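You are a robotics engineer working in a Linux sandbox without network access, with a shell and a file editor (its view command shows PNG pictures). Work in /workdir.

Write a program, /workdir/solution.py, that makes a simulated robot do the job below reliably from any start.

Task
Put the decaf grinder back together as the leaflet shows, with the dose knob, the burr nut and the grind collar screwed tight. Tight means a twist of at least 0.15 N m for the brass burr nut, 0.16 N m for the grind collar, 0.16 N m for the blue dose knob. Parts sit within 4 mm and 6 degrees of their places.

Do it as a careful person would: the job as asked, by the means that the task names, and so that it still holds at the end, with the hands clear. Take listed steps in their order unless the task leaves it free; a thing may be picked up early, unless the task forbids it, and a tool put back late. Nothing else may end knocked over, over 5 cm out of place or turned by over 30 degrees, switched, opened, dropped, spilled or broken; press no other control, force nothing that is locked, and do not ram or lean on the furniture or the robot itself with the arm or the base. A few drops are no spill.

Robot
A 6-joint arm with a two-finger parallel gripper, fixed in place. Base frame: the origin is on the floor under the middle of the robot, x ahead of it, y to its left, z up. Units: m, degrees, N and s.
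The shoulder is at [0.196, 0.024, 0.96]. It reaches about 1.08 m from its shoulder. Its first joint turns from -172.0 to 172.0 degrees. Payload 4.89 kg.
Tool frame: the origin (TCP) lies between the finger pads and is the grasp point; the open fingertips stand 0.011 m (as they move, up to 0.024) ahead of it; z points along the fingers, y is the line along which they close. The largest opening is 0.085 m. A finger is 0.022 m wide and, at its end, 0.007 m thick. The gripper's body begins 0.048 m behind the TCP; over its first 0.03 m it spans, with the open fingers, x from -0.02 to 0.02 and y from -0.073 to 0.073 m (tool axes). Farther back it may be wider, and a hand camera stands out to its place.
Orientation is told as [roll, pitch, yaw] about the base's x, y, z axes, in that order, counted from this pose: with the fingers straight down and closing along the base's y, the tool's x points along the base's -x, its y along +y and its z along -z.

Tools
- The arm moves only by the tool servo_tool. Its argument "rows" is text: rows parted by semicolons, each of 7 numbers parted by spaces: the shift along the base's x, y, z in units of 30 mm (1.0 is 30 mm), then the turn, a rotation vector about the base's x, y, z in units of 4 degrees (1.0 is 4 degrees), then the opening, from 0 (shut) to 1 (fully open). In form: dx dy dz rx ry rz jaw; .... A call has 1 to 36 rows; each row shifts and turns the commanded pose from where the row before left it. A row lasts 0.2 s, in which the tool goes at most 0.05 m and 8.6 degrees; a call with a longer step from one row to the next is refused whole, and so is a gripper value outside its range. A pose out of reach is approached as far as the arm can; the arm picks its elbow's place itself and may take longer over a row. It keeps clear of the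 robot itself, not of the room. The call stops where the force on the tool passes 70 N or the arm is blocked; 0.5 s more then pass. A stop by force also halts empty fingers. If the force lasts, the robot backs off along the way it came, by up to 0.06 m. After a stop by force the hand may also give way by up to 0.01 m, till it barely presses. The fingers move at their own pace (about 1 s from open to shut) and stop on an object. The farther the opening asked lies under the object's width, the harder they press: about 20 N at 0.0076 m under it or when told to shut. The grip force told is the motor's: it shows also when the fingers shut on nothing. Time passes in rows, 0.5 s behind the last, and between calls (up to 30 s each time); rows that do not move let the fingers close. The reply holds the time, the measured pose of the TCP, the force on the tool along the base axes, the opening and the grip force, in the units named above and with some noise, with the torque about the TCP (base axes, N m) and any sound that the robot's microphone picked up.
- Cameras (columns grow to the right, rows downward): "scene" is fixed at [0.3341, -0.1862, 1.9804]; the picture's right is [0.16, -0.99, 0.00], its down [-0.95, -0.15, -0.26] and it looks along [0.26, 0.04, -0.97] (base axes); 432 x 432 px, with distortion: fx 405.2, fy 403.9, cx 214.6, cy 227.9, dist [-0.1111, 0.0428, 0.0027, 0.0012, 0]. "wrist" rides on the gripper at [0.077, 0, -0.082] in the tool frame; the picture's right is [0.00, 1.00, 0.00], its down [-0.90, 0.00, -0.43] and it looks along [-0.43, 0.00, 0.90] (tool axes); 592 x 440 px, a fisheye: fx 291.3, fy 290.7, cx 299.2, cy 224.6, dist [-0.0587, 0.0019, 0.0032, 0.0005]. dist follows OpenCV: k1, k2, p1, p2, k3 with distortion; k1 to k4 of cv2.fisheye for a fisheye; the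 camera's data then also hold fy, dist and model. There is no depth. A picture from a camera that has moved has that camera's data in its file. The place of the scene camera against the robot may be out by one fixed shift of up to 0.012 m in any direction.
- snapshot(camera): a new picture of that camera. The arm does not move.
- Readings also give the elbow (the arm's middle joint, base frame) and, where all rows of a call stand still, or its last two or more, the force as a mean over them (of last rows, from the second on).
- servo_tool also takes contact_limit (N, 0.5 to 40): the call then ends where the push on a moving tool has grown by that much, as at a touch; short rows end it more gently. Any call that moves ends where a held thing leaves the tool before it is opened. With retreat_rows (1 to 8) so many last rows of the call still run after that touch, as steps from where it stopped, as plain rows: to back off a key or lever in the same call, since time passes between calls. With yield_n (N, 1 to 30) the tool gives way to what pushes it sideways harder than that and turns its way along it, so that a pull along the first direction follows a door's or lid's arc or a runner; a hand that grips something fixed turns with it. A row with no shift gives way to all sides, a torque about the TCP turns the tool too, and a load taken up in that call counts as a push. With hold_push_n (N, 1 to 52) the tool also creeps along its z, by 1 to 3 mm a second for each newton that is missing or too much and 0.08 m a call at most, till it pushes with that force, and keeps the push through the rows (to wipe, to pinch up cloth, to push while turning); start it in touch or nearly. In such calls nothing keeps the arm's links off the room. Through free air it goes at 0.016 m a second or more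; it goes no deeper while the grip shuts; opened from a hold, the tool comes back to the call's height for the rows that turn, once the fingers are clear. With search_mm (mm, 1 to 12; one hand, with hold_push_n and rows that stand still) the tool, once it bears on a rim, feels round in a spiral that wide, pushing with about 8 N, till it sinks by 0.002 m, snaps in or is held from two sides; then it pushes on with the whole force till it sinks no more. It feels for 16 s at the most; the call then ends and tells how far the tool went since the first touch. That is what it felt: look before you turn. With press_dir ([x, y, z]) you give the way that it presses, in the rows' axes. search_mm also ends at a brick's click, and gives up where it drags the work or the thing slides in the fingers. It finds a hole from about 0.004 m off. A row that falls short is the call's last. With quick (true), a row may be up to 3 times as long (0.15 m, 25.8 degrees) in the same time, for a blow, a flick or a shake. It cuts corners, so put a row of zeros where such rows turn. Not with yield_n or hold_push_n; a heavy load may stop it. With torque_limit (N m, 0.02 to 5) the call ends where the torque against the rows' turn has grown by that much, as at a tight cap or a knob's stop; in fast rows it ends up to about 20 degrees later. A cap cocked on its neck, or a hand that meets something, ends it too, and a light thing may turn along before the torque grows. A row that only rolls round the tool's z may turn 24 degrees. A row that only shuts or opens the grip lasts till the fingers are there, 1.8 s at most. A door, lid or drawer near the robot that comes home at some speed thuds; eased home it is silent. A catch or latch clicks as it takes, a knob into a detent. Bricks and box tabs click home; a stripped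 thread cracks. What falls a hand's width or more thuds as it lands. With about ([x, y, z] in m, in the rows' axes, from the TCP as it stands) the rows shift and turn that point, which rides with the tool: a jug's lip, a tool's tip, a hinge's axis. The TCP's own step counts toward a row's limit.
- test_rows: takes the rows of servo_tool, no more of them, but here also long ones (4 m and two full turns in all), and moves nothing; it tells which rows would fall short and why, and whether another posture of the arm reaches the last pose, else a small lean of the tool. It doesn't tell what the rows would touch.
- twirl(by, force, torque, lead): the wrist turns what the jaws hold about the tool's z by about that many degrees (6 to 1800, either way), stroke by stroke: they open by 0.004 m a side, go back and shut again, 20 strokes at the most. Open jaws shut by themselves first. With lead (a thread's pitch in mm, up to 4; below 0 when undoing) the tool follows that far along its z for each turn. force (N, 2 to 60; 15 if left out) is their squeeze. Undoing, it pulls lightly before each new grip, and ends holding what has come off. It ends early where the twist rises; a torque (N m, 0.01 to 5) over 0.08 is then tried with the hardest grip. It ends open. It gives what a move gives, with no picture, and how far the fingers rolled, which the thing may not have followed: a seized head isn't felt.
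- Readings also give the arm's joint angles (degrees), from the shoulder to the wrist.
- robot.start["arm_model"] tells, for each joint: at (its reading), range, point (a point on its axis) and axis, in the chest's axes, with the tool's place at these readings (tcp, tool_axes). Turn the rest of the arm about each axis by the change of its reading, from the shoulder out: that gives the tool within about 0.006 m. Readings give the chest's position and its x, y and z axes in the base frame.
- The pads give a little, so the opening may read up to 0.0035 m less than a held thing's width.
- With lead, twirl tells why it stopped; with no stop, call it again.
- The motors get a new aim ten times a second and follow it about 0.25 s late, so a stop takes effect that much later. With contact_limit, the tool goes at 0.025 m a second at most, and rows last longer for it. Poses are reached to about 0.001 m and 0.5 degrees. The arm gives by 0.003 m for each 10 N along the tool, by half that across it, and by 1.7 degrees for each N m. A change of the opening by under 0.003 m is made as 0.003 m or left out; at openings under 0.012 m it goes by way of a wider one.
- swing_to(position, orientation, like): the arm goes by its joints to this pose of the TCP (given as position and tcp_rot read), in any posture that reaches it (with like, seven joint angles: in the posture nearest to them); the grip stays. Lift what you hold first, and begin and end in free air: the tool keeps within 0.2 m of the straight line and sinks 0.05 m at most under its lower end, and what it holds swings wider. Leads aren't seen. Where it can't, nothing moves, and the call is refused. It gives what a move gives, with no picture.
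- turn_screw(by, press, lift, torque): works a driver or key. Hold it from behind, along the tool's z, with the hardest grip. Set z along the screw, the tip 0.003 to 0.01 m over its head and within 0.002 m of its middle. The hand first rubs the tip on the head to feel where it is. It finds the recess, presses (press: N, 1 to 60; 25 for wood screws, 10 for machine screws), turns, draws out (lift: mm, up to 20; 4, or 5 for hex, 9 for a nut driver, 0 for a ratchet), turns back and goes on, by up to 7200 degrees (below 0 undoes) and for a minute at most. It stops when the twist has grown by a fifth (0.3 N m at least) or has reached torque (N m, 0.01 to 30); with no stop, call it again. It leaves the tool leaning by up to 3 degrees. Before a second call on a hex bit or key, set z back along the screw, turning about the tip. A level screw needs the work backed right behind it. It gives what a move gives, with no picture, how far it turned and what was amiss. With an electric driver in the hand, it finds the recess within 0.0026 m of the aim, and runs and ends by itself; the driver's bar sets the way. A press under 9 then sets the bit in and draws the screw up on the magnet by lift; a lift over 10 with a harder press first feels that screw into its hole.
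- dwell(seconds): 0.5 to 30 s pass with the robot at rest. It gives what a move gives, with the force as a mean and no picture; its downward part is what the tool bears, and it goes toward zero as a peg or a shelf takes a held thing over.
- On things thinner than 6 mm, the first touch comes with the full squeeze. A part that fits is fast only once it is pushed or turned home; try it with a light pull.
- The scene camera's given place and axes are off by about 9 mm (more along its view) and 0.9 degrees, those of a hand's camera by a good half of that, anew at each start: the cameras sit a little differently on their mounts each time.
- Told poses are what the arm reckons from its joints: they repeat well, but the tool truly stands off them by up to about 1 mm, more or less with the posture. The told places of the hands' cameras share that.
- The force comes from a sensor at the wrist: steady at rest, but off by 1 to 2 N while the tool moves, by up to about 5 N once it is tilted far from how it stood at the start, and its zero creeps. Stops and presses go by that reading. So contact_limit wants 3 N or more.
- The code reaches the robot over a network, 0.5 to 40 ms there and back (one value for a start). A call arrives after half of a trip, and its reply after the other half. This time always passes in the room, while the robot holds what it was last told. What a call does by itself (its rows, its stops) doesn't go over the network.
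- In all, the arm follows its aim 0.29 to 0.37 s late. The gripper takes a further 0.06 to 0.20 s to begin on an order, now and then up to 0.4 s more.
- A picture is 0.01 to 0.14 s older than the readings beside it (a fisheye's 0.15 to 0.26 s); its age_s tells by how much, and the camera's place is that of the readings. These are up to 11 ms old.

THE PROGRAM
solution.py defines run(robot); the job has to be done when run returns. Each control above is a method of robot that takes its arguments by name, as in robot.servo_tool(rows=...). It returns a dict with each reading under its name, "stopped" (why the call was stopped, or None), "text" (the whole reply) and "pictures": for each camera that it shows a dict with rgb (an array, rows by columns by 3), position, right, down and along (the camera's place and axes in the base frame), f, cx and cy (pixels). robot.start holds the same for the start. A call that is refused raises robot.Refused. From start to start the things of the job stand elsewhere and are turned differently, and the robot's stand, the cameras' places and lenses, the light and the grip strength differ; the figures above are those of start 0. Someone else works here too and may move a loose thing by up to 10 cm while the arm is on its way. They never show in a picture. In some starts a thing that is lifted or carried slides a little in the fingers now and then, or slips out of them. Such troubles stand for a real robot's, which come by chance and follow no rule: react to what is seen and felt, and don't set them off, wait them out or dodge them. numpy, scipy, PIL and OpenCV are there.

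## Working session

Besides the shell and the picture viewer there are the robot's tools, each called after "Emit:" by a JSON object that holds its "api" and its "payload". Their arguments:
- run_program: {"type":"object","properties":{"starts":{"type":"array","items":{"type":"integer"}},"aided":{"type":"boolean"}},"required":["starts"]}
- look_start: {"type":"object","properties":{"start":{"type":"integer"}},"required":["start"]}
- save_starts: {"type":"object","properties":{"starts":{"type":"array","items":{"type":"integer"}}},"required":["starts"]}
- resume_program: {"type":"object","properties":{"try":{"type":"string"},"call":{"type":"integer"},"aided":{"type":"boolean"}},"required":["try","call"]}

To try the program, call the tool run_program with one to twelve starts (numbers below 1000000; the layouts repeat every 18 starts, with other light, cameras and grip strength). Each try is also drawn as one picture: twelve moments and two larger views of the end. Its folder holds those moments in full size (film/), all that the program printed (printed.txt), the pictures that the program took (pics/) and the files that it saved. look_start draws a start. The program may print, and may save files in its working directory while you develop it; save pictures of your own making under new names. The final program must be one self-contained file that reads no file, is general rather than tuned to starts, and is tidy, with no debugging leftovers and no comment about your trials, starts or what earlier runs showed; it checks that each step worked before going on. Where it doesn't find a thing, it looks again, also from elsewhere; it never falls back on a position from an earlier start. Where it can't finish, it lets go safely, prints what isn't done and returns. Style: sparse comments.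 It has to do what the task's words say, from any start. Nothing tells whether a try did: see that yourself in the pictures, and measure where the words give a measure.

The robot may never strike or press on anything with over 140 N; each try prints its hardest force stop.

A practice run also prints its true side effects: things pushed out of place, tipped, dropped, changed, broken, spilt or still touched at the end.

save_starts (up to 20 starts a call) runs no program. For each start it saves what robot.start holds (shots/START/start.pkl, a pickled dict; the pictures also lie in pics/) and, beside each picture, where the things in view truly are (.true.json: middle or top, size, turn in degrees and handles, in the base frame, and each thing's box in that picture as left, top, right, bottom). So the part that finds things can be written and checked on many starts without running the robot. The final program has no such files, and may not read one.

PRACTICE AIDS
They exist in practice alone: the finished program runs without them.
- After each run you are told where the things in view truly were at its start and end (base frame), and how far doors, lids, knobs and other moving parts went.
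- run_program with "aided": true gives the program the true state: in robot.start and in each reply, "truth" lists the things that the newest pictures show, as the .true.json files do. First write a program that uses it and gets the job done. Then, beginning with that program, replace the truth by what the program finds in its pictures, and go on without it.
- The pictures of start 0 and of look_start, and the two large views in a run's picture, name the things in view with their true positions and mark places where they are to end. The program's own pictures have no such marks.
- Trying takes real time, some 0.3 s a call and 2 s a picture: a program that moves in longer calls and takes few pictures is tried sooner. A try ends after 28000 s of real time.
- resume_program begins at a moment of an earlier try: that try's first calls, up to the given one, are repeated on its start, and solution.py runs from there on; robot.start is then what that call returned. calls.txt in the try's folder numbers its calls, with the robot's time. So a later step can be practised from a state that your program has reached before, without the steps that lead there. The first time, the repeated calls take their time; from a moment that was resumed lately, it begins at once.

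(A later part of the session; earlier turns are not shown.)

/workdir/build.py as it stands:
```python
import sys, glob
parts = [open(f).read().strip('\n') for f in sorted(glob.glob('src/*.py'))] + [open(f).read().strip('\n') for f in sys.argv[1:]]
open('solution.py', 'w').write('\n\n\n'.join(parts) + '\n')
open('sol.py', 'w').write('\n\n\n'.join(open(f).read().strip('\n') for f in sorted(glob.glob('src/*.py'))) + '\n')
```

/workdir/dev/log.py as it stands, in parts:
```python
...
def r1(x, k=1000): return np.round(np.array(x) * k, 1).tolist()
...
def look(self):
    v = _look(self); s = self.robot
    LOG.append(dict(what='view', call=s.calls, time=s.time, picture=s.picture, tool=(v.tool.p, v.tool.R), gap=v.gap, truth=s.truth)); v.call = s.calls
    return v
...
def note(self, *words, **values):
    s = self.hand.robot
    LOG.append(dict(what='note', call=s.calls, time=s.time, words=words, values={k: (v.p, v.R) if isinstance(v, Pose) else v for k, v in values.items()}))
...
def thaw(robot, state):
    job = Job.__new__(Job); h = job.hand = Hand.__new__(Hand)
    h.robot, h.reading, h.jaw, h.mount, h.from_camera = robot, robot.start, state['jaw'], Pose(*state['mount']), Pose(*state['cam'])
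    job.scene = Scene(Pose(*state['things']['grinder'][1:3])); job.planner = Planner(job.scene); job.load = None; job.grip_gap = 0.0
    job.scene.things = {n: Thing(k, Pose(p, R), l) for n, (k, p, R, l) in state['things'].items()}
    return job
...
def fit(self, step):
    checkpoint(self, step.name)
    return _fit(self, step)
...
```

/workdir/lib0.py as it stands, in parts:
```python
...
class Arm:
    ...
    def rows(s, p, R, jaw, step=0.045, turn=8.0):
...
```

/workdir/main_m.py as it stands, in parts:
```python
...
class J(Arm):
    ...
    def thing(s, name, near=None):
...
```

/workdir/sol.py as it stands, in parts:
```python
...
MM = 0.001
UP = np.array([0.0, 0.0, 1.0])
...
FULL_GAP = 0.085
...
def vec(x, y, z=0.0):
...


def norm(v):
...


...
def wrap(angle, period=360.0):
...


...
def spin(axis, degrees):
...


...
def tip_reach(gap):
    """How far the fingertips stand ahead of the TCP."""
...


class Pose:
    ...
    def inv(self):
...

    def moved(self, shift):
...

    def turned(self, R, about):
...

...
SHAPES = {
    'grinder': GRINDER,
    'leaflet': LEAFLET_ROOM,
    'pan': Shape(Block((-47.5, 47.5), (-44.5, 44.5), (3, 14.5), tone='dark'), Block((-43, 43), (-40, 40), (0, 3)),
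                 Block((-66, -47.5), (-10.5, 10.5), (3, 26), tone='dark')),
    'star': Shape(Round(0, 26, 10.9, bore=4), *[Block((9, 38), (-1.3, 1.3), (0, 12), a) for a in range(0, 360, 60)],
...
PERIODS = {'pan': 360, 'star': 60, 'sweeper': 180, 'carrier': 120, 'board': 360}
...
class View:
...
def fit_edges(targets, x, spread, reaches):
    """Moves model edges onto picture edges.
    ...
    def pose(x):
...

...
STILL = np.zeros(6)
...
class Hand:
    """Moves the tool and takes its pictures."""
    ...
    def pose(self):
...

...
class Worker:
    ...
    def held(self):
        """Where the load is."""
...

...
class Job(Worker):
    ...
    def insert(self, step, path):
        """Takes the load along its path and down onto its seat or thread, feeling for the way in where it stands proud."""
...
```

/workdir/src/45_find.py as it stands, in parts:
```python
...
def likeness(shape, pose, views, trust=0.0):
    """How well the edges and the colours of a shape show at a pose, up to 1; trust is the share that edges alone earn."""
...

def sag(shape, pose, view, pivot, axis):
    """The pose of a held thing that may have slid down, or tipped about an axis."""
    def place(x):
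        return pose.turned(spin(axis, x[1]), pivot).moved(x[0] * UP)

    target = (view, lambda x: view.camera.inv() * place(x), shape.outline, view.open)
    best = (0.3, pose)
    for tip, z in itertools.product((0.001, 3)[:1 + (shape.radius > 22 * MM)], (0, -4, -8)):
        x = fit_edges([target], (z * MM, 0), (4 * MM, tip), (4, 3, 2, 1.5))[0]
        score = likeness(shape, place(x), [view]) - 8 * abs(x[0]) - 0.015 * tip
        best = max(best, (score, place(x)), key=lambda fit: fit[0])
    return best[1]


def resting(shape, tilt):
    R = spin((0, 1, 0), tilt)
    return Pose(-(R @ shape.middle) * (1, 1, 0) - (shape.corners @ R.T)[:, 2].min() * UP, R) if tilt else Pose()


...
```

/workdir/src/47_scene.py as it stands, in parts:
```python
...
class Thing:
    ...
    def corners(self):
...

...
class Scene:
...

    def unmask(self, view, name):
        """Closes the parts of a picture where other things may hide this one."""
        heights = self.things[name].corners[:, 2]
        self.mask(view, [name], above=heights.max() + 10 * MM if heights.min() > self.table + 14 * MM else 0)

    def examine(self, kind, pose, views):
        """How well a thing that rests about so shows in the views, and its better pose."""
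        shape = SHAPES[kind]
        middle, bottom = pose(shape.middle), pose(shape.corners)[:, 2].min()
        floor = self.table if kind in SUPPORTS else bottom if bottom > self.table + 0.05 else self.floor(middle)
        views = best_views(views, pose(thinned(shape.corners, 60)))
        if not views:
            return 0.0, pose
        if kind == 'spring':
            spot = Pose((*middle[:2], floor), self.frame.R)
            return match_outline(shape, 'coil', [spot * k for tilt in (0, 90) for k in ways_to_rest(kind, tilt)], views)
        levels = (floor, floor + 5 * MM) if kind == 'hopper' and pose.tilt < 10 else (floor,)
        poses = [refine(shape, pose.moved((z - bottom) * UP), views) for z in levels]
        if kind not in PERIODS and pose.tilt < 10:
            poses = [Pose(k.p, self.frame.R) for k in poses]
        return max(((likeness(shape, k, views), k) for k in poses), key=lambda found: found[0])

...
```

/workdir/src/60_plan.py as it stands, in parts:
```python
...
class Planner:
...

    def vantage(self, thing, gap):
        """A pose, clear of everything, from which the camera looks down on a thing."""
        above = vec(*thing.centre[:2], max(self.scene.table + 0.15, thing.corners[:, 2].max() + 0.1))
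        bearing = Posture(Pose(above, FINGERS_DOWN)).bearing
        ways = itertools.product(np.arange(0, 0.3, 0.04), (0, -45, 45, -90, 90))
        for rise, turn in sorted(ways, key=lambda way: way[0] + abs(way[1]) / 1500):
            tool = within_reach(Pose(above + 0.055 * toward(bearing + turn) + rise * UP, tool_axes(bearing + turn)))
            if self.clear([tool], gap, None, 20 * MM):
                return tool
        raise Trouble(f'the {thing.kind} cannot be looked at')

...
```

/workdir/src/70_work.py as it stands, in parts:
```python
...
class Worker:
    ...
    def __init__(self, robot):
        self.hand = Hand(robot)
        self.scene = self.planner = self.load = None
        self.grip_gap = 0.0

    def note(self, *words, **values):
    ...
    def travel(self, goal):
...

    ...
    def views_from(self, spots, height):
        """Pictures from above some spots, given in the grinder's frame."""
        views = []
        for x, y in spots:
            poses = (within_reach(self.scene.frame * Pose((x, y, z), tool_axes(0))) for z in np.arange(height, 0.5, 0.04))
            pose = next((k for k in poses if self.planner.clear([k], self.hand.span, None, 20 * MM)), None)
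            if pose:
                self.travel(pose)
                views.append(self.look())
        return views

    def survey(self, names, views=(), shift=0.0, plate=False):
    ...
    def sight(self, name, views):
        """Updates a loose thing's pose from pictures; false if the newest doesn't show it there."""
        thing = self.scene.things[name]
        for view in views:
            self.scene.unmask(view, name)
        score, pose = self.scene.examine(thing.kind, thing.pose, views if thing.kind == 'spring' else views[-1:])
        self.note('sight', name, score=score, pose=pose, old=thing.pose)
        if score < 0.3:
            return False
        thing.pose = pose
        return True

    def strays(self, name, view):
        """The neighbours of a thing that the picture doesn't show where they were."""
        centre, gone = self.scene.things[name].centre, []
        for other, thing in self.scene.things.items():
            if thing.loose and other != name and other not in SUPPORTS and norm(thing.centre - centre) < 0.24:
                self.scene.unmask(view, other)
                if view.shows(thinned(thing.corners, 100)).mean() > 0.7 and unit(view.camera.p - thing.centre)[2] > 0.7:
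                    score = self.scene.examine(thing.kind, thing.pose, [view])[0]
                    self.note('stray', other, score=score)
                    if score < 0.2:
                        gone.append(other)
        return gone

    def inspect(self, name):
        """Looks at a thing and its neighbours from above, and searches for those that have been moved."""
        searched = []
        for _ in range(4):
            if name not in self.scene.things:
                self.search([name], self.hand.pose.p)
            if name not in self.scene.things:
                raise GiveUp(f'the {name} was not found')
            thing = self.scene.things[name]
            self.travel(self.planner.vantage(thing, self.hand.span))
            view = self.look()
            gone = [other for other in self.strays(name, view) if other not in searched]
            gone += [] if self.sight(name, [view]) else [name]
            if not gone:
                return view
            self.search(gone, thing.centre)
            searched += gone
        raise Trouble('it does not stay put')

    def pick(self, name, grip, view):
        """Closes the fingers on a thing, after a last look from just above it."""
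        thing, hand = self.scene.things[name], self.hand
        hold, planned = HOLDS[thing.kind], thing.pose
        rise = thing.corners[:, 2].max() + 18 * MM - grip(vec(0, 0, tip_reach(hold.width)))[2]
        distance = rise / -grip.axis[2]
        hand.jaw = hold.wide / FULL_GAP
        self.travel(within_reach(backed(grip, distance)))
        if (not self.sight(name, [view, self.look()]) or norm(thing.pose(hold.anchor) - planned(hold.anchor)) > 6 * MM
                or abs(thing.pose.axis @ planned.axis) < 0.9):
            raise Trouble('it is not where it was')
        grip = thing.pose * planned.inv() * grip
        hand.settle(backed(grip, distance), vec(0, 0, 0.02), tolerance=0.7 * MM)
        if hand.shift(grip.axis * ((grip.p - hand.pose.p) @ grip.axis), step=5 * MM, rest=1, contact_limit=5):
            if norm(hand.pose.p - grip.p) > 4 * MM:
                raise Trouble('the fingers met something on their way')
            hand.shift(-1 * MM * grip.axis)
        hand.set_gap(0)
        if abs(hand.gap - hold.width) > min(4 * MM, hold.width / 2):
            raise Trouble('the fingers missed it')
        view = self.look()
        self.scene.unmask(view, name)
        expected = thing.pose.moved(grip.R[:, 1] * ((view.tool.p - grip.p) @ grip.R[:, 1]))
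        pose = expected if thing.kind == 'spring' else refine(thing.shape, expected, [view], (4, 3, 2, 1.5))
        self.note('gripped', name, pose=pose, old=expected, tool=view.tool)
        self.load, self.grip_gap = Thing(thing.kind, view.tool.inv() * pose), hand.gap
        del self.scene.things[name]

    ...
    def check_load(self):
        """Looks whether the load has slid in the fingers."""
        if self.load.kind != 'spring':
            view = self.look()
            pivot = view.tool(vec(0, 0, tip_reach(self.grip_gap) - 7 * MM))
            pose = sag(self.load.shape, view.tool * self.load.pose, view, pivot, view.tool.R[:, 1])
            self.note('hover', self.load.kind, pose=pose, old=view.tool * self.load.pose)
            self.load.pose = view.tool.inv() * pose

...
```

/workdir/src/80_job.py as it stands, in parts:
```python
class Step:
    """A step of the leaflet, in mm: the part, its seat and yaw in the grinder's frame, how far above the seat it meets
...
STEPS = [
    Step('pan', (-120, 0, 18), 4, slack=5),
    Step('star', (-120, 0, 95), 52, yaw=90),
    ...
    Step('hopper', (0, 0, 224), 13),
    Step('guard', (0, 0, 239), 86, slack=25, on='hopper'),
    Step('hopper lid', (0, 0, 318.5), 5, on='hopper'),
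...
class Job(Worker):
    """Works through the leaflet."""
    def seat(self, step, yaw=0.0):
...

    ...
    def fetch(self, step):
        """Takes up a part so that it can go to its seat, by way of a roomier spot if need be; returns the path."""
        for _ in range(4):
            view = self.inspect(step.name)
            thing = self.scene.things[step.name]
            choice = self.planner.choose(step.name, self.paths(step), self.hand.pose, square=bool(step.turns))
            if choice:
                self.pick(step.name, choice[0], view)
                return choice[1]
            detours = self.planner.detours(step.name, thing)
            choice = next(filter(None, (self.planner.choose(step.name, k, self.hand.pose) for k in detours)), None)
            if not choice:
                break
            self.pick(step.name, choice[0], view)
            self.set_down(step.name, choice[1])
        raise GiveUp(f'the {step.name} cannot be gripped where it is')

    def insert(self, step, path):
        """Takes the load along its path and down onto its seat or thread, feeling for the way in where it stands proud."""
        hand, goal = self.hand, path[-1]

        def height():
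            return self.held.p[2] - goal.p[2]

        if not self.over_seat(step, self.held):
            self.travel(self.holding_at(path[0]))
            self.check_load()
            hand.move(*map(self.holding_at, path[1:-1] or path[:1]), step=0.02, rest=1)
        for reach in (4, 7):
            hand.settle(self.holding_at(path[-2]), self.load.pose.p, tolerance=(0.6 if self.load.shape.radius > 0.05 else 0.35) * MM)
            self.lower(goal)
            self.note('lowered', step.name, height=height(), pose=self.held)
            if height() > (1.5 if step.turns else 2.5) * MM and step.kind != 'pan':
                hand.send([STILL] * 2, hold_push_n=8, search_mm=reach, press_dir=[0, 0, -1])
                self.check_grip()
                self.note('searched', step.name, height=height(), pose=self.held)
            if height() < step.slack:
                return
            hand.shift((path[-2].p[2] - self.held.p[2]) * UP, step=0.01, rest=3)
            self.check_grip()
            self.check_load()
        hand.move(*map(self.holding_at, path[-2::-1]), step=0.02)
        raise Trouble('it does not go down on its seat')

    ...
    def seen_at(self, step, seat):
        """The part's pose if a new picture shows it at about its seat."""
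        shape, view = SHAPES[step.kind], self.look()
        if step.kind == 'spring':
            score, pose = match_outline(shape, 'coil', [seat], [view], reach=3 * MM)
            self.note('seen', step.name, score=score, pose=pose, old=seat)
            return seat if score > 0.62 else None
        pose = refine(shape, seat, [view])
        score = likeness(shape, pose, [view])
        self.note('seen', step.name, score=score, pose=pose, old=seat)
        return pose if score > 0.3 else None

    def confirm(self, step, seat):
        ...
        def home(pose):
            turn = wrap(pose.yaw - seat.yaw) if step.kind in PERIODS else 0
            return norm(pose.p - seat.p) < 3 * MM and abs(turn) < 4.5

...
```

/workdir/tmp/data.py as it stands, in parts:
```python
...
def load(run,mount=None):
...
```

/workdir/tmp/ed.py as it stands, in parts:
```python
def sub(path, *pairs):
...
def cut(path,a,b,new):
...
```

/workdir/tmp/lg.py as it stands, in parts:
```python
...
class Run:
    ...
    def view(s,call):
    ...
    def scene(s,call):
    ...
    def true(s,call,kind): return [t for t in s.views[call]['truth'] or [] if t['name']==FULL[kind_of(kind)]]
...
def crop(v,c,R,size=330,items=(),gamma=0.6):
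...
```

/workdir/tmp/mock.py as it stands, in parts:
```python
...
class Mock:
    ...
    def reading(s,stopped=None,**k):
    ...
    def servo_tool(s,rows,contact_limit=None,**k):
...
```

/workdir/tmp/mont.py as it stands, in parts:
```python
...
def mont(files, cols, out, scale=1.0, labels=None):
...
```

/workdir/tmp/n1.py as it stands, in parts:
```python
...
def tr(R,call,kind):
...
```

```bash
cd /workdir && python3 tmp/n1.py guard 010_start0,010_start8,010_start10 hover,lowered,searched,seen,search | cut -c1-230; for k in star burr carrier pin ring 'doser lid'; do python3 tmp/n1.py "$k" 010_start0,010_start8,010_start10,010_start3 hover,lowered,searched,seen | cut -c1-200 | sed 's/ old .* \[(/ [(/'; done; cat > tmp/n2.py <<'E'
import sys; sys.path.insert(0,'tmp')
from lg import *
ims=[];lab=[]
for n in ('010_start0','010_start10'):
    R=Run(n)
    for e in R.notes:
        if e['words'] in (('seen','guard'),('hover','guard')):
            c=e['call']; v=R.view(c); ims.append(crop(v,R.g(vec(0,0,290)*MM),0.07,420,gamma=0.5,items=[(SHAPES['guard'],R.g*Pose(vec(0,0,253)*MM))])); lab.append(f'{n} {c}')
mont(ims,3,'tmp/a.png',1,lab)
E
python3 tmp/n2.py
```

```text
== 010_start0
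347 ('hover', 'guard')  pose [-1.6, 0.8, 337.3] yaw 30.1 tilt 0.2 old [-1.6, 0.8, 338.4] yaw 30.1 tilt 0.2 [([-2.3, 1.0, 369.3], 77.1, 0, [338.0, 399.0])]
349 ('lowered', 'guard')  h 12.7 pose [-0.1, 0.7, 251.7] yaw 30.0 tilt 0.1 
350 ('searched', 'guard')  h 11.7 pose [1.0, 0.9, 250.7] yaw 31.5 tilt 0.4 
353 ('seen', 'guard')  score 0.40 pose [-2.0, 1.0, 239.0] yaw 30.0 tilt 0.0 old [-0.2, 0.6, 239.0] yaw 30.0 tilt 0.0 [([-0.3, 1.0, 283.3], 90.1, 0, [253.0, 314.0])]
== 010_start8
398 ('hover', 'guard')  pose [0.1, -0.2, 338.5] yaw 30.0 tilt 0.2 old [0.1, -0.2, 338.7] yaw 30.0 tilt 0.2 [([-1.0, 0.3, 369.7], -17.1, 0, [339.0, 400.0])]
405 ('lowered', 'guard')  h 13.9 pose [-0.0, -0.2, 252.9] yaw 30.0 tilt 0.1 
406 ('searched', 'guard')  h 13.0 pose [1.7, 0.1, 252.0] yaw 30.7 tilt 0.3 
409 ('seen', 'guard')  score 0.26 pose [2.6, -0.1, 239.0] yaw 30.0 tilt 0.0 old [-0.3, -0.1, 239.0] yaw 30.0 tilt 0.0 [([-0.0, 0.3, 283.7], -7.1, 0, [253.0, 314.0])]
411 ('seen', 'guard')  score 0.58 pose [0.3, 0.4, 239.0] yaw 30.0 tilt 0.0 old [-0.3, -0.1, 239.0] yaw 30.0 tilt 0.0 [([-0.0, 0.3, 283.7], -7.1, 0, [253.0, 314.0])]
== 010_start10
375 ('hover', 'guard')  pose [-0.0, 0.1, 337.9] yaw 29.9 tilt 0.0 old [-0.0, 0.1, 337.8] yaw 29.9 tilt 0.0 [([0.4, -0.1, 368.4], -23.1, 0, [338.0, 399.0])]
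382 ('lowered', 'guard')  h 14.3 pose [0.2, 0.3, 253.3] yaw 30.4 tilt 0.5 
383 ('searched', 'guard')  h 13.2 pose [0.5, -0.6, 252.2] yaw 30.2 tilt 0.5 
386 ('seen', 'guard')  score 0.39 pose [-1.2, -0.6, 239.0] yaw 30.0 tilt 0.0 old [-0.5, -0.0, 239.0] yaw 30.0 tilt 0.0 [([-0.6, -0.1, 283.4], -19.1, 0, [253.0, 314.0])]
== 010_start0
58 ('hover', 'star')  pose [-120.9, -0.7, 161.8] yaw 29.8 tilt 0.3 [([-121.3, -1.2, 174.3], -89.9, 0, [161.0, 188.0])]
65 ('lowered', 'star')  h -0.3 pose [-119.7, -0.1, 94.7] yaw 29.8 tilt 0.3 
68 ('seen', 'star')  score 0.46 pose [-119.4, 0.1, 94.9] yaw 30.1 tilt 0.0 [([-119.3, -0.2, 108.3], -89.9, 0, [95.0, 121.0])]
== 010_start8
84 ('hover', 'star')  pose [-119.7, -0.4, 160.6] yaw 30.0 tilt 0.2 [([-120.0, -0.5, 173.7], 29.9, 0, [160.0, 186.0])]
87 ('lowered', 'star')  h -0.2 pose [-120.1, -0.4, 94.8] yaw 29.9 tilt 0.5 
90 ('seen', 'star')  score 0.47 pose [-120.0, -0.2, 95.0] yaw 30.0 tilt 0.0 [([-120.0, -0.5, 108.7], 29.9, 0, [95.0, 121.0])]
== 010_start10
52 ('hover', 'star')  pose [-119.8, 0.2, 161.2] yaw 30.0 tilt 0.2 [([-120.6, 0.2, 174.4], -90.1, 0, [161.0, 187.0])]
54 ('lowered', 'star')  h 0.1 pose [-119.4, -0.2, 95.1] yaw 30.1 tilt 0.2 
57 ('seen', 'star')  score 0.44 pose [-119.5, -0.1, 94.9] yaw 30.1 tilt 0.0 [([-119.6, 0.2, 108.4], -90.1, 0, [95.0, 121.0])]
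== 010_start3
73 ('hover', 'star')  pose [-119.5, 0.4, 160.7] yaw 29.9 tilt 0.4 [([-119.8, -0.1, 174.8], -90.0, 0, [160.0, 187.0])]
75 ('lowered', 'star')  h 0.3 pose [-119.8, -0.7, 95.3] yaw 29.9 tilt 0.4 
78 ('seen', 'star')  score 0.44 pose [-119.5, -0.4, 95.0] yaw 30.2 tilt 0.0 [([-119.8, -0.1, 108.8], -90.0, 0, [95.0, 121.0])]
== 010_start0
170 ('hover', 'burr')  pose [0.3, -0.3, 221.5] yaw -15.0 tilt 0.3 [([-0.3, -0.0, 234.3], -81.9, 0, [221.0, 247.0])]
172 ('lowered', 'burr')  h -0.2 pose [0.5, 0.1, 170.1] yaw -15.0 tilt 0.1 
175 ('seen', 'burr')  score 0.83 pose [0.3, 0.1, 170.6] yaw -15.0 tilt 0.0 [([0.7, -0.0, 183.3], -82.9, 0, [170.0, 196.0])]
== 010_start8
193 ('hover', 'burr')  pose [0.8, 0.3, 221.3] yaw -15.0 tilt 0.3 [([-0.0, 0.3, 234.7], -143.1, 0, [221.0, 247.0])]
200 ('lowered', 'burr')  h -0.2 pose [0.3, -0.3, 170.1] yaw -15.0 tilt 0.3 
203 ('seen', 'burr')  score 0.84 pose [0.2, -0.1, 170.6] yaw -15.0 tilt 0.0 [([-0.0, 0.3, 183.7], -143.1, 0, [170.0, 196.0])]
== 010_start10
144 ('hover', 'burr')  pose [-0.1, -0.3, 221.5] yaw -14.9 tilt 0.4 [([-0.6, -0.1, 234.4], 0.9, 0, [221.0, 247.0])]
151 ('lowered', 'burr')  h -0.2 pose [0.0, 0.0, 170.1] yaw -14.9 tilt 0.2 
154 ('seen', 'burr')  score 0.84 pose [-0.2, 0.2, 170.6] yaw -15.0 tilt 0.0 [([-0.6, -0.1, 183.4], 0.9, 0, [170.0, 196.0])]
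== 010_start3
== 010_start0
261 ('hover', 'carrier')  pose [0.5, 0.1, 225.3] yaw 0.4 tilt 0.2 [([-4.3, 9.0, 252.3], 30.1, 0, [224.0, 279.0])]
263 ('lowered', 'carrier')  h 0.5 pose [-0.1, -0.2, 184.0] yaw -0.1 tilt 0.3 
266 ('seen', 'carrier')  score 0.34 pose [0.1, -0.1, 183.7] yaw 0.1 tilt 0.0 [([-5.3, 9.0, 211.3], 30.1, 0, [183.0, 238.0])]
== 010_start8
323 ('hover', 'carrier')  pose [-0.2, 0.3, 224.9] yaw 0.2 tilt 0.2 [([10.0, 1.3, 251.7], -89.1, 0, [224.0, 279.0])]
325 ('lowered', 'carrier')  h 0.9 pose [0.2, -0.4, 184.4] yaw -0.2 tilt 0.3 
328 ('seen', 'carrier')  score 0.42 pose [0.4, -0.1, 183.7] yaw -0.1 tilt 0.0 [([10.0, 0.3, 211.7], -90.1, 0, [183.0, 238.0])]
== 010_start10
254 ('hover', 'carrier')  pose [-0.0, 1.0, 225.0] yaw -0.1 tilt 0.1 [([9.4, 0.9, 252.4], -90.1, 0, [224.0, 279.0])]
256 ('lowered', 'carrier')  h 0.9 pose [-0.1, -0.3, 184.4] yaw -0.0 tilt 0.1 
259 ('seen', 'carrier')  score 0.47 pose [0.4, 0.1, 183.7] yaw -0.4 tilt 0.0 [([9.4, -0.1, 211.4], -90.1, 0, [183.0, 238.0])]
== 010_start3
== 010_start0
315 ('hover', 'pin')  pose [-0.0, -69.2, 186.3] yaw 89.9 tilt 0.1 [([-0.1, -70.0, 210.3], -119.9, 0, [187.0, 233.0])]
317 ('lowered', 'pin')  h -1.6 pose [-0.1, -68.4, 148.4] yaw 90.4 tilt 0.1 
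320 ('seen', 'pin')  score 0.50 pose [0.2, -68.5, 150.0] yaw 90.0 tilt 0.0 [([-0.1, -69.0, 173.3], -118.9, 0, [150.0, 196.0])]
== 010_start8
360 ('hover', 'pin')  pose [-0.3, -69.0, 186.4] yaw -105.2 tilt 0.2 [([-0.1, -67.7, 209.7], 149.9, 1, [186.0, 232.0])]
362 ('lowered', 'pin')  h -0.1 pose [0.2, -69.4, 149.9] yaw -105.2 tilt 0.3 
365 ('seen', 'pin')  score -0.00 pose [0.1, -68.2, 150.0] yaw -105.0 tilt 0.0 [([-0.1, -68.7, 173.7], 149.9, 0, [150.0, 196.0])]
367 ('seen', 'pin')  score 0.77 pose [0.5, -69.2, 150.0] yaw -105.0 tilt 0.0 [([-0.1, -68.7, 173.7], 149.9, 0, [150.0, 196.0])]
== 010_start10
290 ('hover', 'pin')  pose [0.3, -68.3, 186.0] yaw -75.0 tilt 0.2 [([0.3, -67.1, 209.4], -79.1, 1, [186.0, 232.0])]
294 ('lowered', 'pin')  h 11.2 pose [-0.3, -69.5, 161.2] yaw -74.9 tilt 0.1 
295 ('searched', 'pin')  h -0.2 pose [0.3, -69.7, 149.8] yaw -75.9 tilt 2.1 
298 ('seen', 'pin')  score 0.01 pose [-0.3, -68.5, 150.0] yaw -75.0 tilt 0.0 [([-0.7, -69.1, 173.4], -80.1, 0, [150.0, 196.0])]
300 ('seen', 'pin')  score 0.73 pose [-1.0, -69.0, 150.0] yaw -75.0 tilt 0.0 [([-0.7, -69.1, 173.4], -80.1, 0, [150.0, 196.0])]
== 010_start3
== 010_start0
137 ('hover', 'ring')  pose [-119.9, -0.0, 165.3] yaw 30.2 tilt 0.2 [([-120.3, -0.2, 196.3], -52.9, 0, [165.0, 227.0])]
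139 ('lowered', 'ring')  h 0.1 pose [-120.4, -0.1, 95.1] yaw 29.7 tilt 0.3 
142 ('seen', 'ring')  score 0.59 pose [-120.2, 0.4, 95.3] yaw 30.0 tilt 0.0 [([-120.3, -0.2, 126.3], -53.9, 0, [95.0, 157.0])]
== 010_start8
161 ('hover', 'ring')  pose [-119.6, 0.1, 165.4] yaw 15.1 tilt 0.1 [([-119.0, 0.5, 196.7], -75.1, 0, [164.0, 227.0])]
163 ('lowered', 'ring')  h 0.0 pose [-119.6, -0.6, 95.0] yaw 15.1 tilt 0.0 
166 ('seen', 'ring')  score 0.73 pose [-119.8, -0.7, 95.1] yaw 15.0 tilt 0.0 [([-120.0, -0.5, 126.7], -75.1, 0, [95.0, 157.0])]
== 010_start10
112 ('hover', 'ring')  pose [-120.3, 0.2, 165.2] yaw 14.8 tilt 0.0 [([-120.6, 0.2, 196.4], 0.9, 0, [165.0, 227.0])]
114 ('lowered', 'ring')  h 0.0 pose [-118.8, 0.2, 95.0] yaw 15.3 tilt 0.1 
117 ('seen', 'ring')  score 0.59 pose [-118.7, 0.6, 95.1] yaw 15.0 tilt 0.0 [([-119.6, 0.2, 126.4], 0.9, 0, [95.0, 157.0])]
== 010_start3
134 ('hover', 'ring')  pose [-119.1, -0.3, 165.0] yaw 29.7 tilt 0.1 [([-118.8, -0.1, 196.8], -74.0, 0, [164.0, 227.0])]
136 ('lowered', 'ring')  h 0.5 pose [-119.7, 0.1, 95.5] yaw 30.1 tilt 0.0 
139 ('seen', 'ring')  score 0.69 pose [-119.4, 0.5, 95.1] yaw 30.0 tilt 0.0 [([-119.8, 0.9, 126.8], -73.0, 0, [95.0, 157.0])]
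== 010_start0
153 ('hover', 'doser lid')  pose [-121.2, 1.2, 170.5] yaw 30.1 tilt 0.0 [([-121.3, 0.8, 185.3], -21.9, 0, [170.0, 200.0])]
156 ('lowered', 'doser lid')  h -0.1 pose [-119.5, 0.1, 151.2] yaw 30.0 tilt 0.0 
159 ('seen', 'doser lid')  score 0.74 pose [-119.9, 0.3, 151.5] yaw 30.0 tilt 0.0 [([-120.3, -0.2, 166.3], -21.9, 0, [151.0, 180.0])]
== 010_start8
178 ('hover', 'doser lid')  pose [-118.7, -1.2, 170.8] yaw 30.2 tilt 0.1 [([-119.0, -0.5, 185.7], 46.9, 0, [170.0, 200.0])]
180 ('lowered', 'doser lid')  h 0.2 pose [-119.5, -0.6, 151.5] yaw 29.7 tilt 0.1 
183 ('seen', 'doser lid')  score 0.76 pose [-119.8, -0.6, 151.5] yaw 30.0 tilt 0.0 [([-120.0, -0.5, 166.7], 46.9, 0, [151.0, 180.0])]
== 010_start10
128 ('hover', 'doser lid')  pose [-117.2, 0.8, 170.9] yaw 29.9 tilt 0.4 [([-117.6, 1.1, 185.4], 134.9, 0, [170.0, 200.0])]
130 ('lowered', 'doser lid')  h 0.1 pose [-118.6, 0.7, 151.4] yaw 29.9 tilt 0.1 
133 ('seen', 'doser lid')  score 0.81 pose [-118.6, 0.7, 151.5] yaw 30.0 tilt 0.0 [([-119.6, 1.2, 166.4], 134.9, 0, [151.0, 180.0])]
== 010_start3
151 ('hover', 'doser lid')  pose [-119.3, -0.2, 169.7] yaw 29.7 tilt 0.1 [([-120.8, 0.9, 185.8], -175.0, 0, [171.0, 200.0])]
158 ('lowered', 'doser lid')  h -1.3 pose [-119.3, 0.4, 150.0] yaw 30.2 tilt 0.4 
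161 ('seen', 'doser lid')  score 0.78 pose [-120.2, 1.7, 151.5] yaw 30.0 tilt 0.0 [([-119.8, 1.9, 166.8], -175.0, 0, [151.0, 180.0])]
```

View /workdir/tmp/a.png

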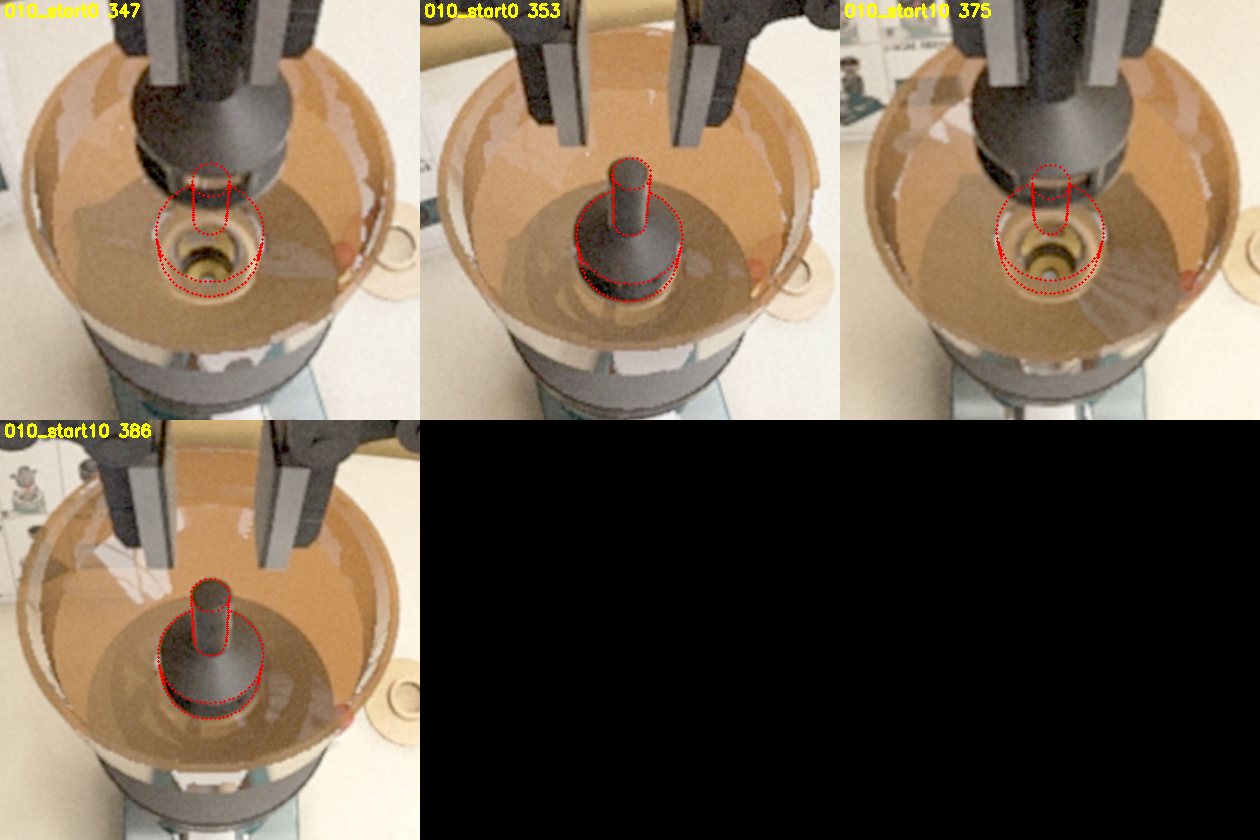

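```bash
cd /workdir && python3 - <<'E'
import sys; sys.path.insert(0,'tmp')
from ed import *
sub('src/47_scene.py',"heights.max() + 10 * MM","heights.max() + 15 * MM",
"def examine(self, kind, pose, views):","def examine(self, kind, pose, views, trust=0.0):",
"return max(((likeness(shape, k, views), k)","return max(((likeness(shape, k, views, trust), k)")
cut('src/45_find.py','def sag(','def resting','''def sag(shape, pose, view, pivot, axis, keyed):
    """The pose of a held thing that may have slid down, tipped about an axis or, if it is keyed, turned."""
    def place(x):
        return pose.turned(spin(axis, x[1]) @ spin(UP, x[2]), pivot).moved(x[0] * UP)

    target = (view, lambda x: view.camera.inv() * place(x), shape.outline, view.open)
    freedoms = [(0, 0)] + [(3, 0)] * int(shape.radius > 22 * MM) + [(0, 4)] * keyed
    best = (0.3, pose)
    for (tip, turn), z in itertools.product(freedoms, (0, -4, -8)):
        for yaw in {0, -1.5 * turn, 1.5 * turn}:
            x = fit_edges([target], (z * MM, 0, yaw), (4 * MM, tip + 0.001, turn + 0.001), (4, 3, 2, 1.5))[0]
            score = likeness(shape, place(x), [view], 0.6) - 8 * abs(x[0]) - 0.015 * (tip + turn)
            best = max(best, (score, place(x)), key=lambda fit: fit[0])
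    return best[1]


''')
sub('src/70_work.py',
"pivot, view.tool.R[:, 1])","pivot, view.tool.R[:, 1], self.load.kind in PERIODS)",
"        self.grip_gap = 0.0\n","        self.grip_gap, self.unseen = 0.0, np.zeros(3)\n",
'''        """Updates a loose thing's pose from pictures; false if the newest doesn't show it there."""''',
'''        """Updates a loose thing's pose from pictures; false if the newest doesn't show it there.

        A faint likeness will do where the thing was missed before and has been found there again.
        """''',
"views if thing.kind == 'spring' else views[-1:])","views if thing.kind == 'spring' else views[-1:], 0.6)",
'''        if score < 0.3:
            return False
        thing.pose = pose
        return True
''','''        if score > 0.3:
            thing.pose = pose
            return True
        last, self.unseen = self.unseen, thing.centre
        return score > 0.1 and norm(last - thing.centre) < 3 * MM
''',
"score = self.scene.examine(thing.kind, thing.pose, [view])[0]","score = self.scene.examine(thing.kind, thing.pose, [view], 0.6)[0]",
'''            self.travel(self.planner.vantage(thing, self.hand.span))
            view = self.look()
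            gone = [other for other in self.strays(name, view) if other not in searched]
            gone += [] if self.sight(name, [view]) else [name]
            if not gone:
                return view
''','''            views = []
            for ahead in (0.11, 0.0) if thing.kind == 'spring' else (0.055,):
                self.travel(self.planner.vantage(thing, self.hand.span, ahead))
                views.append(self.look())
            gone = [other for other in self.strays(name, views[-1]) if other not in searched]
            gone += [] if self.sight(name, views) else [name]
            if not gone:
                return views
''',
"def pick(self, name, grip, view):","def pick(self, name, grip, views):",
"self.sight(name, [view, self.look()])","self.sight(name, [*views, self.look()])",
"if abs(hand.gap - hold.width) > min(4 * MM, hold.width / 2):","if not max(hold.width - 4 * MM, hold.width / 2) < hand.gap < hold.width + 4 * MM:")
sub('src/60_plan.py','def vantage(self, thing, gap):','def vantage(self, thing, gap, ahead=0.055):',
'above + 0.055 * toward','above + ahead * toward',
'"""A pose, clear of everything, from which the camera looks down on a thing."""','"""A pose, clear of everything and with the fingers somewhat ahead of a thing, from which the camera sees it."""')
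sub('src/80_job.py',"view = self.inspect(step.name)","views = self.inspect(step.name)","choice[0], view)","choice[0], views)",
"Step('pan', (-120, 0, 18), 4, slack=5)","Step('pan', (-121, 0, 18), 4, slack=5)",
"Step('guard', (0, 0, 239), 86, slack=25, on='hopper')","Step('guard', (0, 0, 253), 72, on='hopper')",
" * MM and step.kind != 'pan':"," * MM:",
'''        shape, view = SHAPES[step.kind], self.look()
''','''        shape, view = SHAPES[step.kind], self.look()
        self.scene.unmask(view, step.name, Thing(step.kind, seat))
''',"score = likeness(shape, pose, [view])","score = likeness(shape, pose, [view], 0.6)",
"return pose if score > 0.3 else None","return pose if score > 0.27 else None",
"return norm(pose.p - seat.p) < 3 * MM and","return norm(pose.p - seat.p) < step.slack and")
sub('src/47_scene.py','''    def unmask(self, view, name):''','''    def unmask(self, view, name, thing=None):''',
"heights = self.things[name].corners[:, 2]","heights = (thing or self.things[name]).corners[:, 2]")
sub('dev/log.py',"job.grip_gap = 0.0","job.grip_gap = 0.0; job.unseen = np.zeros(3)")
E
python3 build.py dev/log.py; cat > tmp/n4.py <<'E'
import sys; sys.path.insert(0,'tmp')
from n1 import *
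for n in sys.argv[1:]:
    R=Run(n)
    for e in R.notes:
        w=e['words']
        if w[0]=='hover' and w[1] in PERIODS:
            v=R.view(e['call']); old=Pose(*e['values']['old']); pivot=v.tool(vec(0,0,tip_reach(v.gap)-7*MM))
            p=sag(SHAPES[w[1]],old,v,pivot,v.tool.R[:,1],True); t=R.true(e['call'],w[1])[0]
            print(n,w[1],'dz',r1(p.p-old.p),'dyaw',round(wrap(p.yaw-old.yaw),1),'err',round(wrap(p.yaw-t['yaw']-(90 if w[1] in('pan','carrier') else 0),PERIODS[w[1]]),1),round(p.tilt,1))
        if w==('seen','knob'): print(n,'after knob',tr(R,e['call'],'star'),tr(R,e['call'],'sweeper'))
E
python3 tmp/n4.py 010_start0 010_start8 010_start10 010_start3 010_start12
```

```text
010_start0 pan dz [-0.0, 0.0, 0.0] dyaw 0.0 err 0.1 0.3
010_start0 star dz [-0.0, -0.0, 0.1] dyaw 0.0 err -0.3 0.3
010_start0 sweeper dz [-0.0, 0.0, 0.4] dyaw 5.7 err -0.1 0.4
010_start0 after knob [([-119.3, -0.2, 108.3], -89.9, 0, [95.0, 121.0])] [([-120.3, -0.2, 129.3], 90.1, 0, [121.0, 137.0])]
010_start0 carrier dz [0.0, 0.0, 0.2] dyaw 0.0 err 0.3 0.2
010_start8 pan dz [-0.0, 0.0, 0.1] dyaw 0.0 err 0.3 0.3
010_start8 star dz [-0.0, 0.0, 0.1] dyaw 0.0 err 0.0 0.2
010_start8 sweeper dz [-0.0, 0.0, 0.3] dyaw -1.2 err 0.6 0.2
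010_start8 after knob [([-120.0, -0.5, 108.7], 28.9, 0, [95.0, 121.0])] [([-120.0, 0.5, 129.7], 87.9, 0, [121.0, 137.0])]
010_start8 carrier dz [-0.0, 0.0, 0.3] dyaw 0.0 err -0.8 0.2
010_start10 pan dz [0.0, 0.0, -0.2] dyaw 0.0 err 0.1 0.1
010_start10 star dz [0.0, -0.0, 0.0] dyaw 0.0 err 0.1 0.2
010_start10 sweeper dz [-0.0, 0.0, 0.0] dyaw -0.0 err 2.4 0.4
010_start10 after knob [([-119.6, 0.2, 108.4], -90.1, 0, [95.0, 121.0])] [([-120.6, 0.2, 129.4], 87.9, 0, [121.0, 137.0])]
010_start10 carrier dz [-0.0, 0.0, 0.1] dyaw 0.0 err 0.0 0.1
010_start3 pan dz [-0.0, 0.0, 0.1] dyaw 0.0 err 0.2 0.2
010_start3 star dz [0.0, -0.0, 0.2] dyaw 0.0 err -0.1 0.4
010_start3 sweeper dz [-0.0, 0.0, 0.0] dyaw -0.0 err -1.1 0.3
010_start3 after knob [([-119.8, -0.1, 108.8], -90.0, 0, [95.0, 121.0])] [([-120.8, -0.1, 129.8], -89.0, 0, [121.0, 137.0])]
010_start12 pan dz [0.0, 0.0, -0.1] dyaw 0.0 err -0.0 0.3
010_start12 star dz [0.0, -0.0, 0.0] dyaw -0.0 err -0.0 0.1
010_start12 sweeper dz [-0.0, -0.0, -0.0] dyaw -0.0 err 0.1 0.2
```

```bash
cd /workdir && sed -i 's/abs(turn) < 4.5/abs(turn) < 3.5/' src/80_job.py && cat > dev/drop.py <<'E'
# practice only: lets parts fall on purpose, to see where they land and whether they are recovered
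import random
DROP = dict(armed=None, done=set(), job=None, rnd=None)
_insert = Job.insert
def insert(self, step, path):
    if DROP['rnd'] is None: DROP['rnd'] = random.Random(int(os.getcwd().split('start')[-1]))
    DROP['job'] = self
    DROP['armed'] = step if step.name not in DROP['done'] and DROP['rnd'].random() < DROP_SHARE else None
    DROP['done'].add(step.name)
    try: return _insert(self, step, path)
    finally: DROP['armed'] = None
Job.insert = insert
DROP_SHARE = 0.75
_send = Hand.send
def send(self, rows, **options):
    step, job, rnd = DROP['armed'], DROP['job'], DROP['rnd']
    if not step or len(rows) < 8: return _send(self, rows, **options)
    DROP['armed'] = None
    P = job.scene.frame.inv()(job.held(job.load.shape.middle) + np.cumsum([r[:3] * 0.03 for r in rows], axis=0))
    near = [k for k, p in enumerate(P[:-3]) if k > 3 and -0.2 < p[0] < 0.17 and abs(p[1]) < 0.11]
    k = rnd.choice(near) - 2 if near and rnd.random() < 0.75 else rnd.randrange(2, min(len(rows) - 4, 22))
    jaws = [self.jaw] * k + [(job.grip_gap + 0.012) / FULL_GAP] * 3
    for i in range(0, k + 3, 36):
        self.reading = self.robot.servo_tool(rows='; '.join(' '.join(f'{v:.5f}' for v in (*r, j)) for r, j in zip(rows[i:i + 36], jaws[i:i + 36])))
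        if self.reading['stopped']: break
    job.note('dropped', step.name, t=k * 0.2, pose=job.held)
    _send(self, [STILL])
    return 'dropped'
Hand.send = send
_fit2 = Job.fit
def fit(self, step):
    if step.on and step.on not in self.scene.things: return
    try: _fit2(self, step)
    except GiveUp as why:
        print('   FAILED', why); self.note('failed', step.name); self.load = None
        if step.name in self.scene.things and step.name in ('ring', 'hopper'): self.scene.things['lost ' + step.name] = self.scene.things.pop(step.name)
Job.fit = fit
E
python3 build.py dev/log.py dev/drop.py && python3 -c "import solution" && timeout 500 python3 tmp/mock.py 0 0 2>&1 | tail -5
```

```text
                               ~~~~~~~~~~~^^^^^^^^^^^^^^^^^
  File "/workdir/sol.py", line 1364, in strays
    score = self.scene.examine(thing.kind, thing.pose, [view], 0.6)[0]
            ~~~~~~~~~~~~~~~~~~^^^^^^^^^^^^^^^^^^^^^^^^^^^^^^^^^^^^^
TypeError: play.<locals>.<lambda>() takes 4 positional arguments but 5 were given
```

```bash
cd /workdir && cat tmp/mock.py
```

```text
import sys,pickle,time,copy,random; sys.path.insert(0,'.')
import sol; from sol import *
res={**pickle.load(open('tmp/scenes161502.pkl','rb')),**pickle.load(open('tmp/scenes345789.pkl','rb'))}
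S0=pickle.load(open('shots/0/start.pkl','rb'))
CAM=Pose(S0['position'],FINGERS_DOWN).inv()*told_camera(S0['pictures']['wrist'])
class Mock:
    class Refused(Exception): pass
    def __init__(s,run,slip):
        s.g=Pose(*res[run]['grinder'][1:]); s.sc=Scene(s.g); s.pl=Planner(s.sc); s.slip=slip
        for n,(k,p,R) in res[run].items():
            if k not in('leaflet','grinder'):
                t=Thing(k,Pose(p,R))
                if k=='spring' and t.pose.tilt>20 and not(run.endswith('t0') and n=='spring 3'): t=Thing(k,Pose((*t.centre[:2],s.sc.floor(t.centre)),s.g.R))
                s.sc.things[n]=t
        s.pose=Pose(S0['position'],FINGERS_DOWN); s.gap=0.085; s.t=0; s.held=None; s.start={**S0}; s.bad={}; s.trace=[]; s.carry=0; s.twirled=0; s.pics=0
    def reading(s,stopped=None,**k):
        return dict(time_s=s.t,position=list(s.pose.p),tcp_rot=list(Rotation.from_matrix(s.pose.R@FINGERS_DOWN).as_euler('xyz',degrees=True)),finger_gap=s.gap,stopped=stopped,text='',**k)
    def snapshot(s,camera):
        c=s.pose*CAM; s.pics+=1; return dict(pictures={'wrist':{**S0['pictures']['wrist'],'position':c.p,'right':c.R[:,0],'down':c.R[:,1],'along':c.R[:,2]}})
    def letgo(s):
        n,l=s.held; s.sc.things[n]=Thing(l.kind,s.pose*l.pose); s.held=None
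    def twirl(s,by,force,torque=None,lead=0):
        assert 6<=abs(by)<=1800
        st=[k for k in STEPS if k.name==s.held[0]][0]; r=min(by,st.turns*360-s.twirled); s.twirled+=r; s.pose=lifted(s.pose,-r/360*lead*MM); s.t+=r/360*25
        return s.reading('the twist at the wrist rose to the torque asked for' if r<by else None,**{'fingers rolled':r})
    def servo_tool(s,rows,contact_limit=None,**k):
        rows=[np.array(r.split(),float) for r in rows.split(';')]; assert len(rows)<=36
        for r in rows:
            assert norm(r[:3])*0.03<=0.0501 and norm(r[3:6])*4<=8.6,r
            s.t+=max(0.2,norm(r[:3])*0.03/0.025 if contact_limit else 0)
            s.pose=Pose(s.pose.p+r[:3]*0.03,Rotation.from_rotvec(r[3:6]*4,degrees=True).as_matrix()@s.pose.R)
            want=r[6]*0.085
            if s.held and want>s.gap+0.002: s.letgo()
            if not s.held:
                s.gap=want
                if want==0:
                    n=min((n for n,t in s.sc.things.items() if t.kind in HOLDS),key=lambda n:s.sc.things[n].distance(s.pose(vec(0,0,0.018))[None])[0])
                    t=s.sc.things[n]
                    if t.distance(s.pose(vec(0,0,0.018))[None])[0]<HOLDS[t.kind].width/2+0.002:
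                        s.held=(n,Thing(t.kind,s.pose.inv()*t.pose)); del s.sc.things[n]; s.gap=HOLDS[t.kind].width+0.0005; s.carry=0; s.twirled=0; s.t+=1; s.doom=random.uniform(3,40) if random.random()<s.slip else 1e9
            if not Posture(s.pose).sound: s.bad['unsound',s.held and s.held[0]]=round(Posture(s.pose).twist),round(Posture(s.pose).span,3)
            if not contact_limit and norm(r[:3])>0:
                d,h=s.pl.gaps(s.pose,s.gap,load=s.held and s.held[1])
                for n,x in {**d,'table':h}.items():
                    if x<0.0 and n!='leaflet': s.bad[n,s.held and s.held[0]]=min(s.bad.get((n,s.held and s.held[0]),9),round(x*1000,1))
            if s.held:
                n,l=s.held; p=s.pose*l.pose; low=p(l.shape.corners)[:,2].min(); s.trace.append((n,s.g.inv()(p(l.shape.middle)),low-s.sc.table)); s.carry+=1
                st=[k for k in STEPS if k.name==n][0]; seat=s.g(st.seat); near=norm((p.p-seat)[:2])<0.01
                if s.carry>s.doom:
                    tilt=random.choice((0,*TILTS.get(l.kind,()))); s.held=None; s.gap=0
                    for k in range(999):
                        c=p(l.shape.middle)+vec(random.gauss(0,0.01+k*0.001),random.gauss(0,0.01+k*0.001))
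                        t=Thing(l.kind,Pose((*c[:2],s.sc.floor(c)),spin(UP,random.uniform(0,360)))*resting(l.shape,tilt)); P=t.pose(t.shape.skin)+0.002*UP
                        if min(s.sc.distances(P,np.zeros(len(P)),['leaflet']).values(),default=1)>0.001 and s.g.inv()(c)[0]>-0.28: break
                    s.sc.things[n]=t; s.last=(n,tilt,np.round(s.g.inv()(t.centre)*1000).tolist(),{k:round(float(v)*1000) for k,v in s.sc.distances(P,np.zeros(len(P)),['leaflet',n],0.05).items() if v<0.05})
                    print('   mock slip',n,tilt); return s.reading('the held thing left the tool')
                floor=seat[2]+st.thread if near else s.sc.table
                if contact_limit and low<floor: s.pose=lifted(s.pose,floor-low); return s.reading('contact')
        s.t+=0.6
        return s.reading()
def play(run,slip=0):
    m=Mock(run,slip)
    def register(self): self.scene=Scene(m.g); self.planner=Planner(self.scene); self.hand.move(Pose((0.62,-0.12,1.2),tool_axes(0))); return []
    def find(self,names,views,*a,**k):
        for n in names:
            if n not in self.things and n in m.sc.things: self.things[n]=Thing(m.sc.things[n].kind,m.sc.things[n].pose); self.things[n].score=1
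    Worker.register=register; Scene.find=find; Scene.examine=lambda self,k,p,v:next(((0.8,t.pose) for t in m.sc.things.values() if t.kind==k and norm(t.centre-p(t.shape.middle))<0.008),(0.0,p))
    sol.refine=lambda sh,p,v,r=None:p; sol.likeness=lambda sh,p,v:0.8*any(t.shape is sh and norm(t.pose.p-p.p)<0.008 for t in m.sc.things.values()); sol.sag=lambda sh,p,*a:p; sol.match_outline=lambda sh,t,ps,v,reach=0:(sol.likeness(sh,ps[0],v),ps[0])
    t0=time.time(); sol.run(m); print(run,'cpu',round(time.time()-t0),'sim',round(m.t),'pics',m.pics,m.bad,getattr(m,'last',''))
    return m
def draw(m,run):
    im=np.full((760,1260,3),255,np.uint8); f=lambda p:(int(630-p[1]*1000),int(430-p[0]*1000))
    for n,(k,p,R) in res[run].items():
        for so in SHAPES[k].solids: cv2.fillConvexPoly(im,cv2.convexHull(np.int32([f(q) for q in m.g.inv()(Pose(p,R)(so.hull))])),(200,200,200))
    for (n,p,h),(n2,q,h2) in zip(m.trace,m.trace[1:]):
        if n==n2: c=min(1,max(h,h2)/0.15); cv2.line(im,f(p),f(q),(0,int(200*(1-c)),int(255*c)),2)
        else: cv2.putText(im,n2,f(q),0,0.5,(255,0,0))
    return im
if __name__=='__main__':
    ims=[]
    for run in res:
        if any(run.endswith('t'+a) for a in sys.argv[2:]): ims.append(draw(play(run,float(sys.argv[1])),run))
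    sys.path.insert(0,'tmp'); from mont import mont; mont(ims,2,'tmp/a.png' if sys.argv[2]=='0' else 'tmp/b.png',0.7)
```

```bash
cd /workdir && sed -i 's/Scene.examine=lambda self,k,p,v:/Scene.examine=lambda self,k,p,v,*a:/; s/sol.likeness=lambda sh,p,v:/sol.likeness=lambda sh,p,v,*a:/' tmp/mock.py && timeout 500 python3 tmp/mock.py 0 0 2>&1 | tail -5
```

```text
The grinder is assembled.
008_start0 cpu 19 sim 794 pics 93 {} 
```

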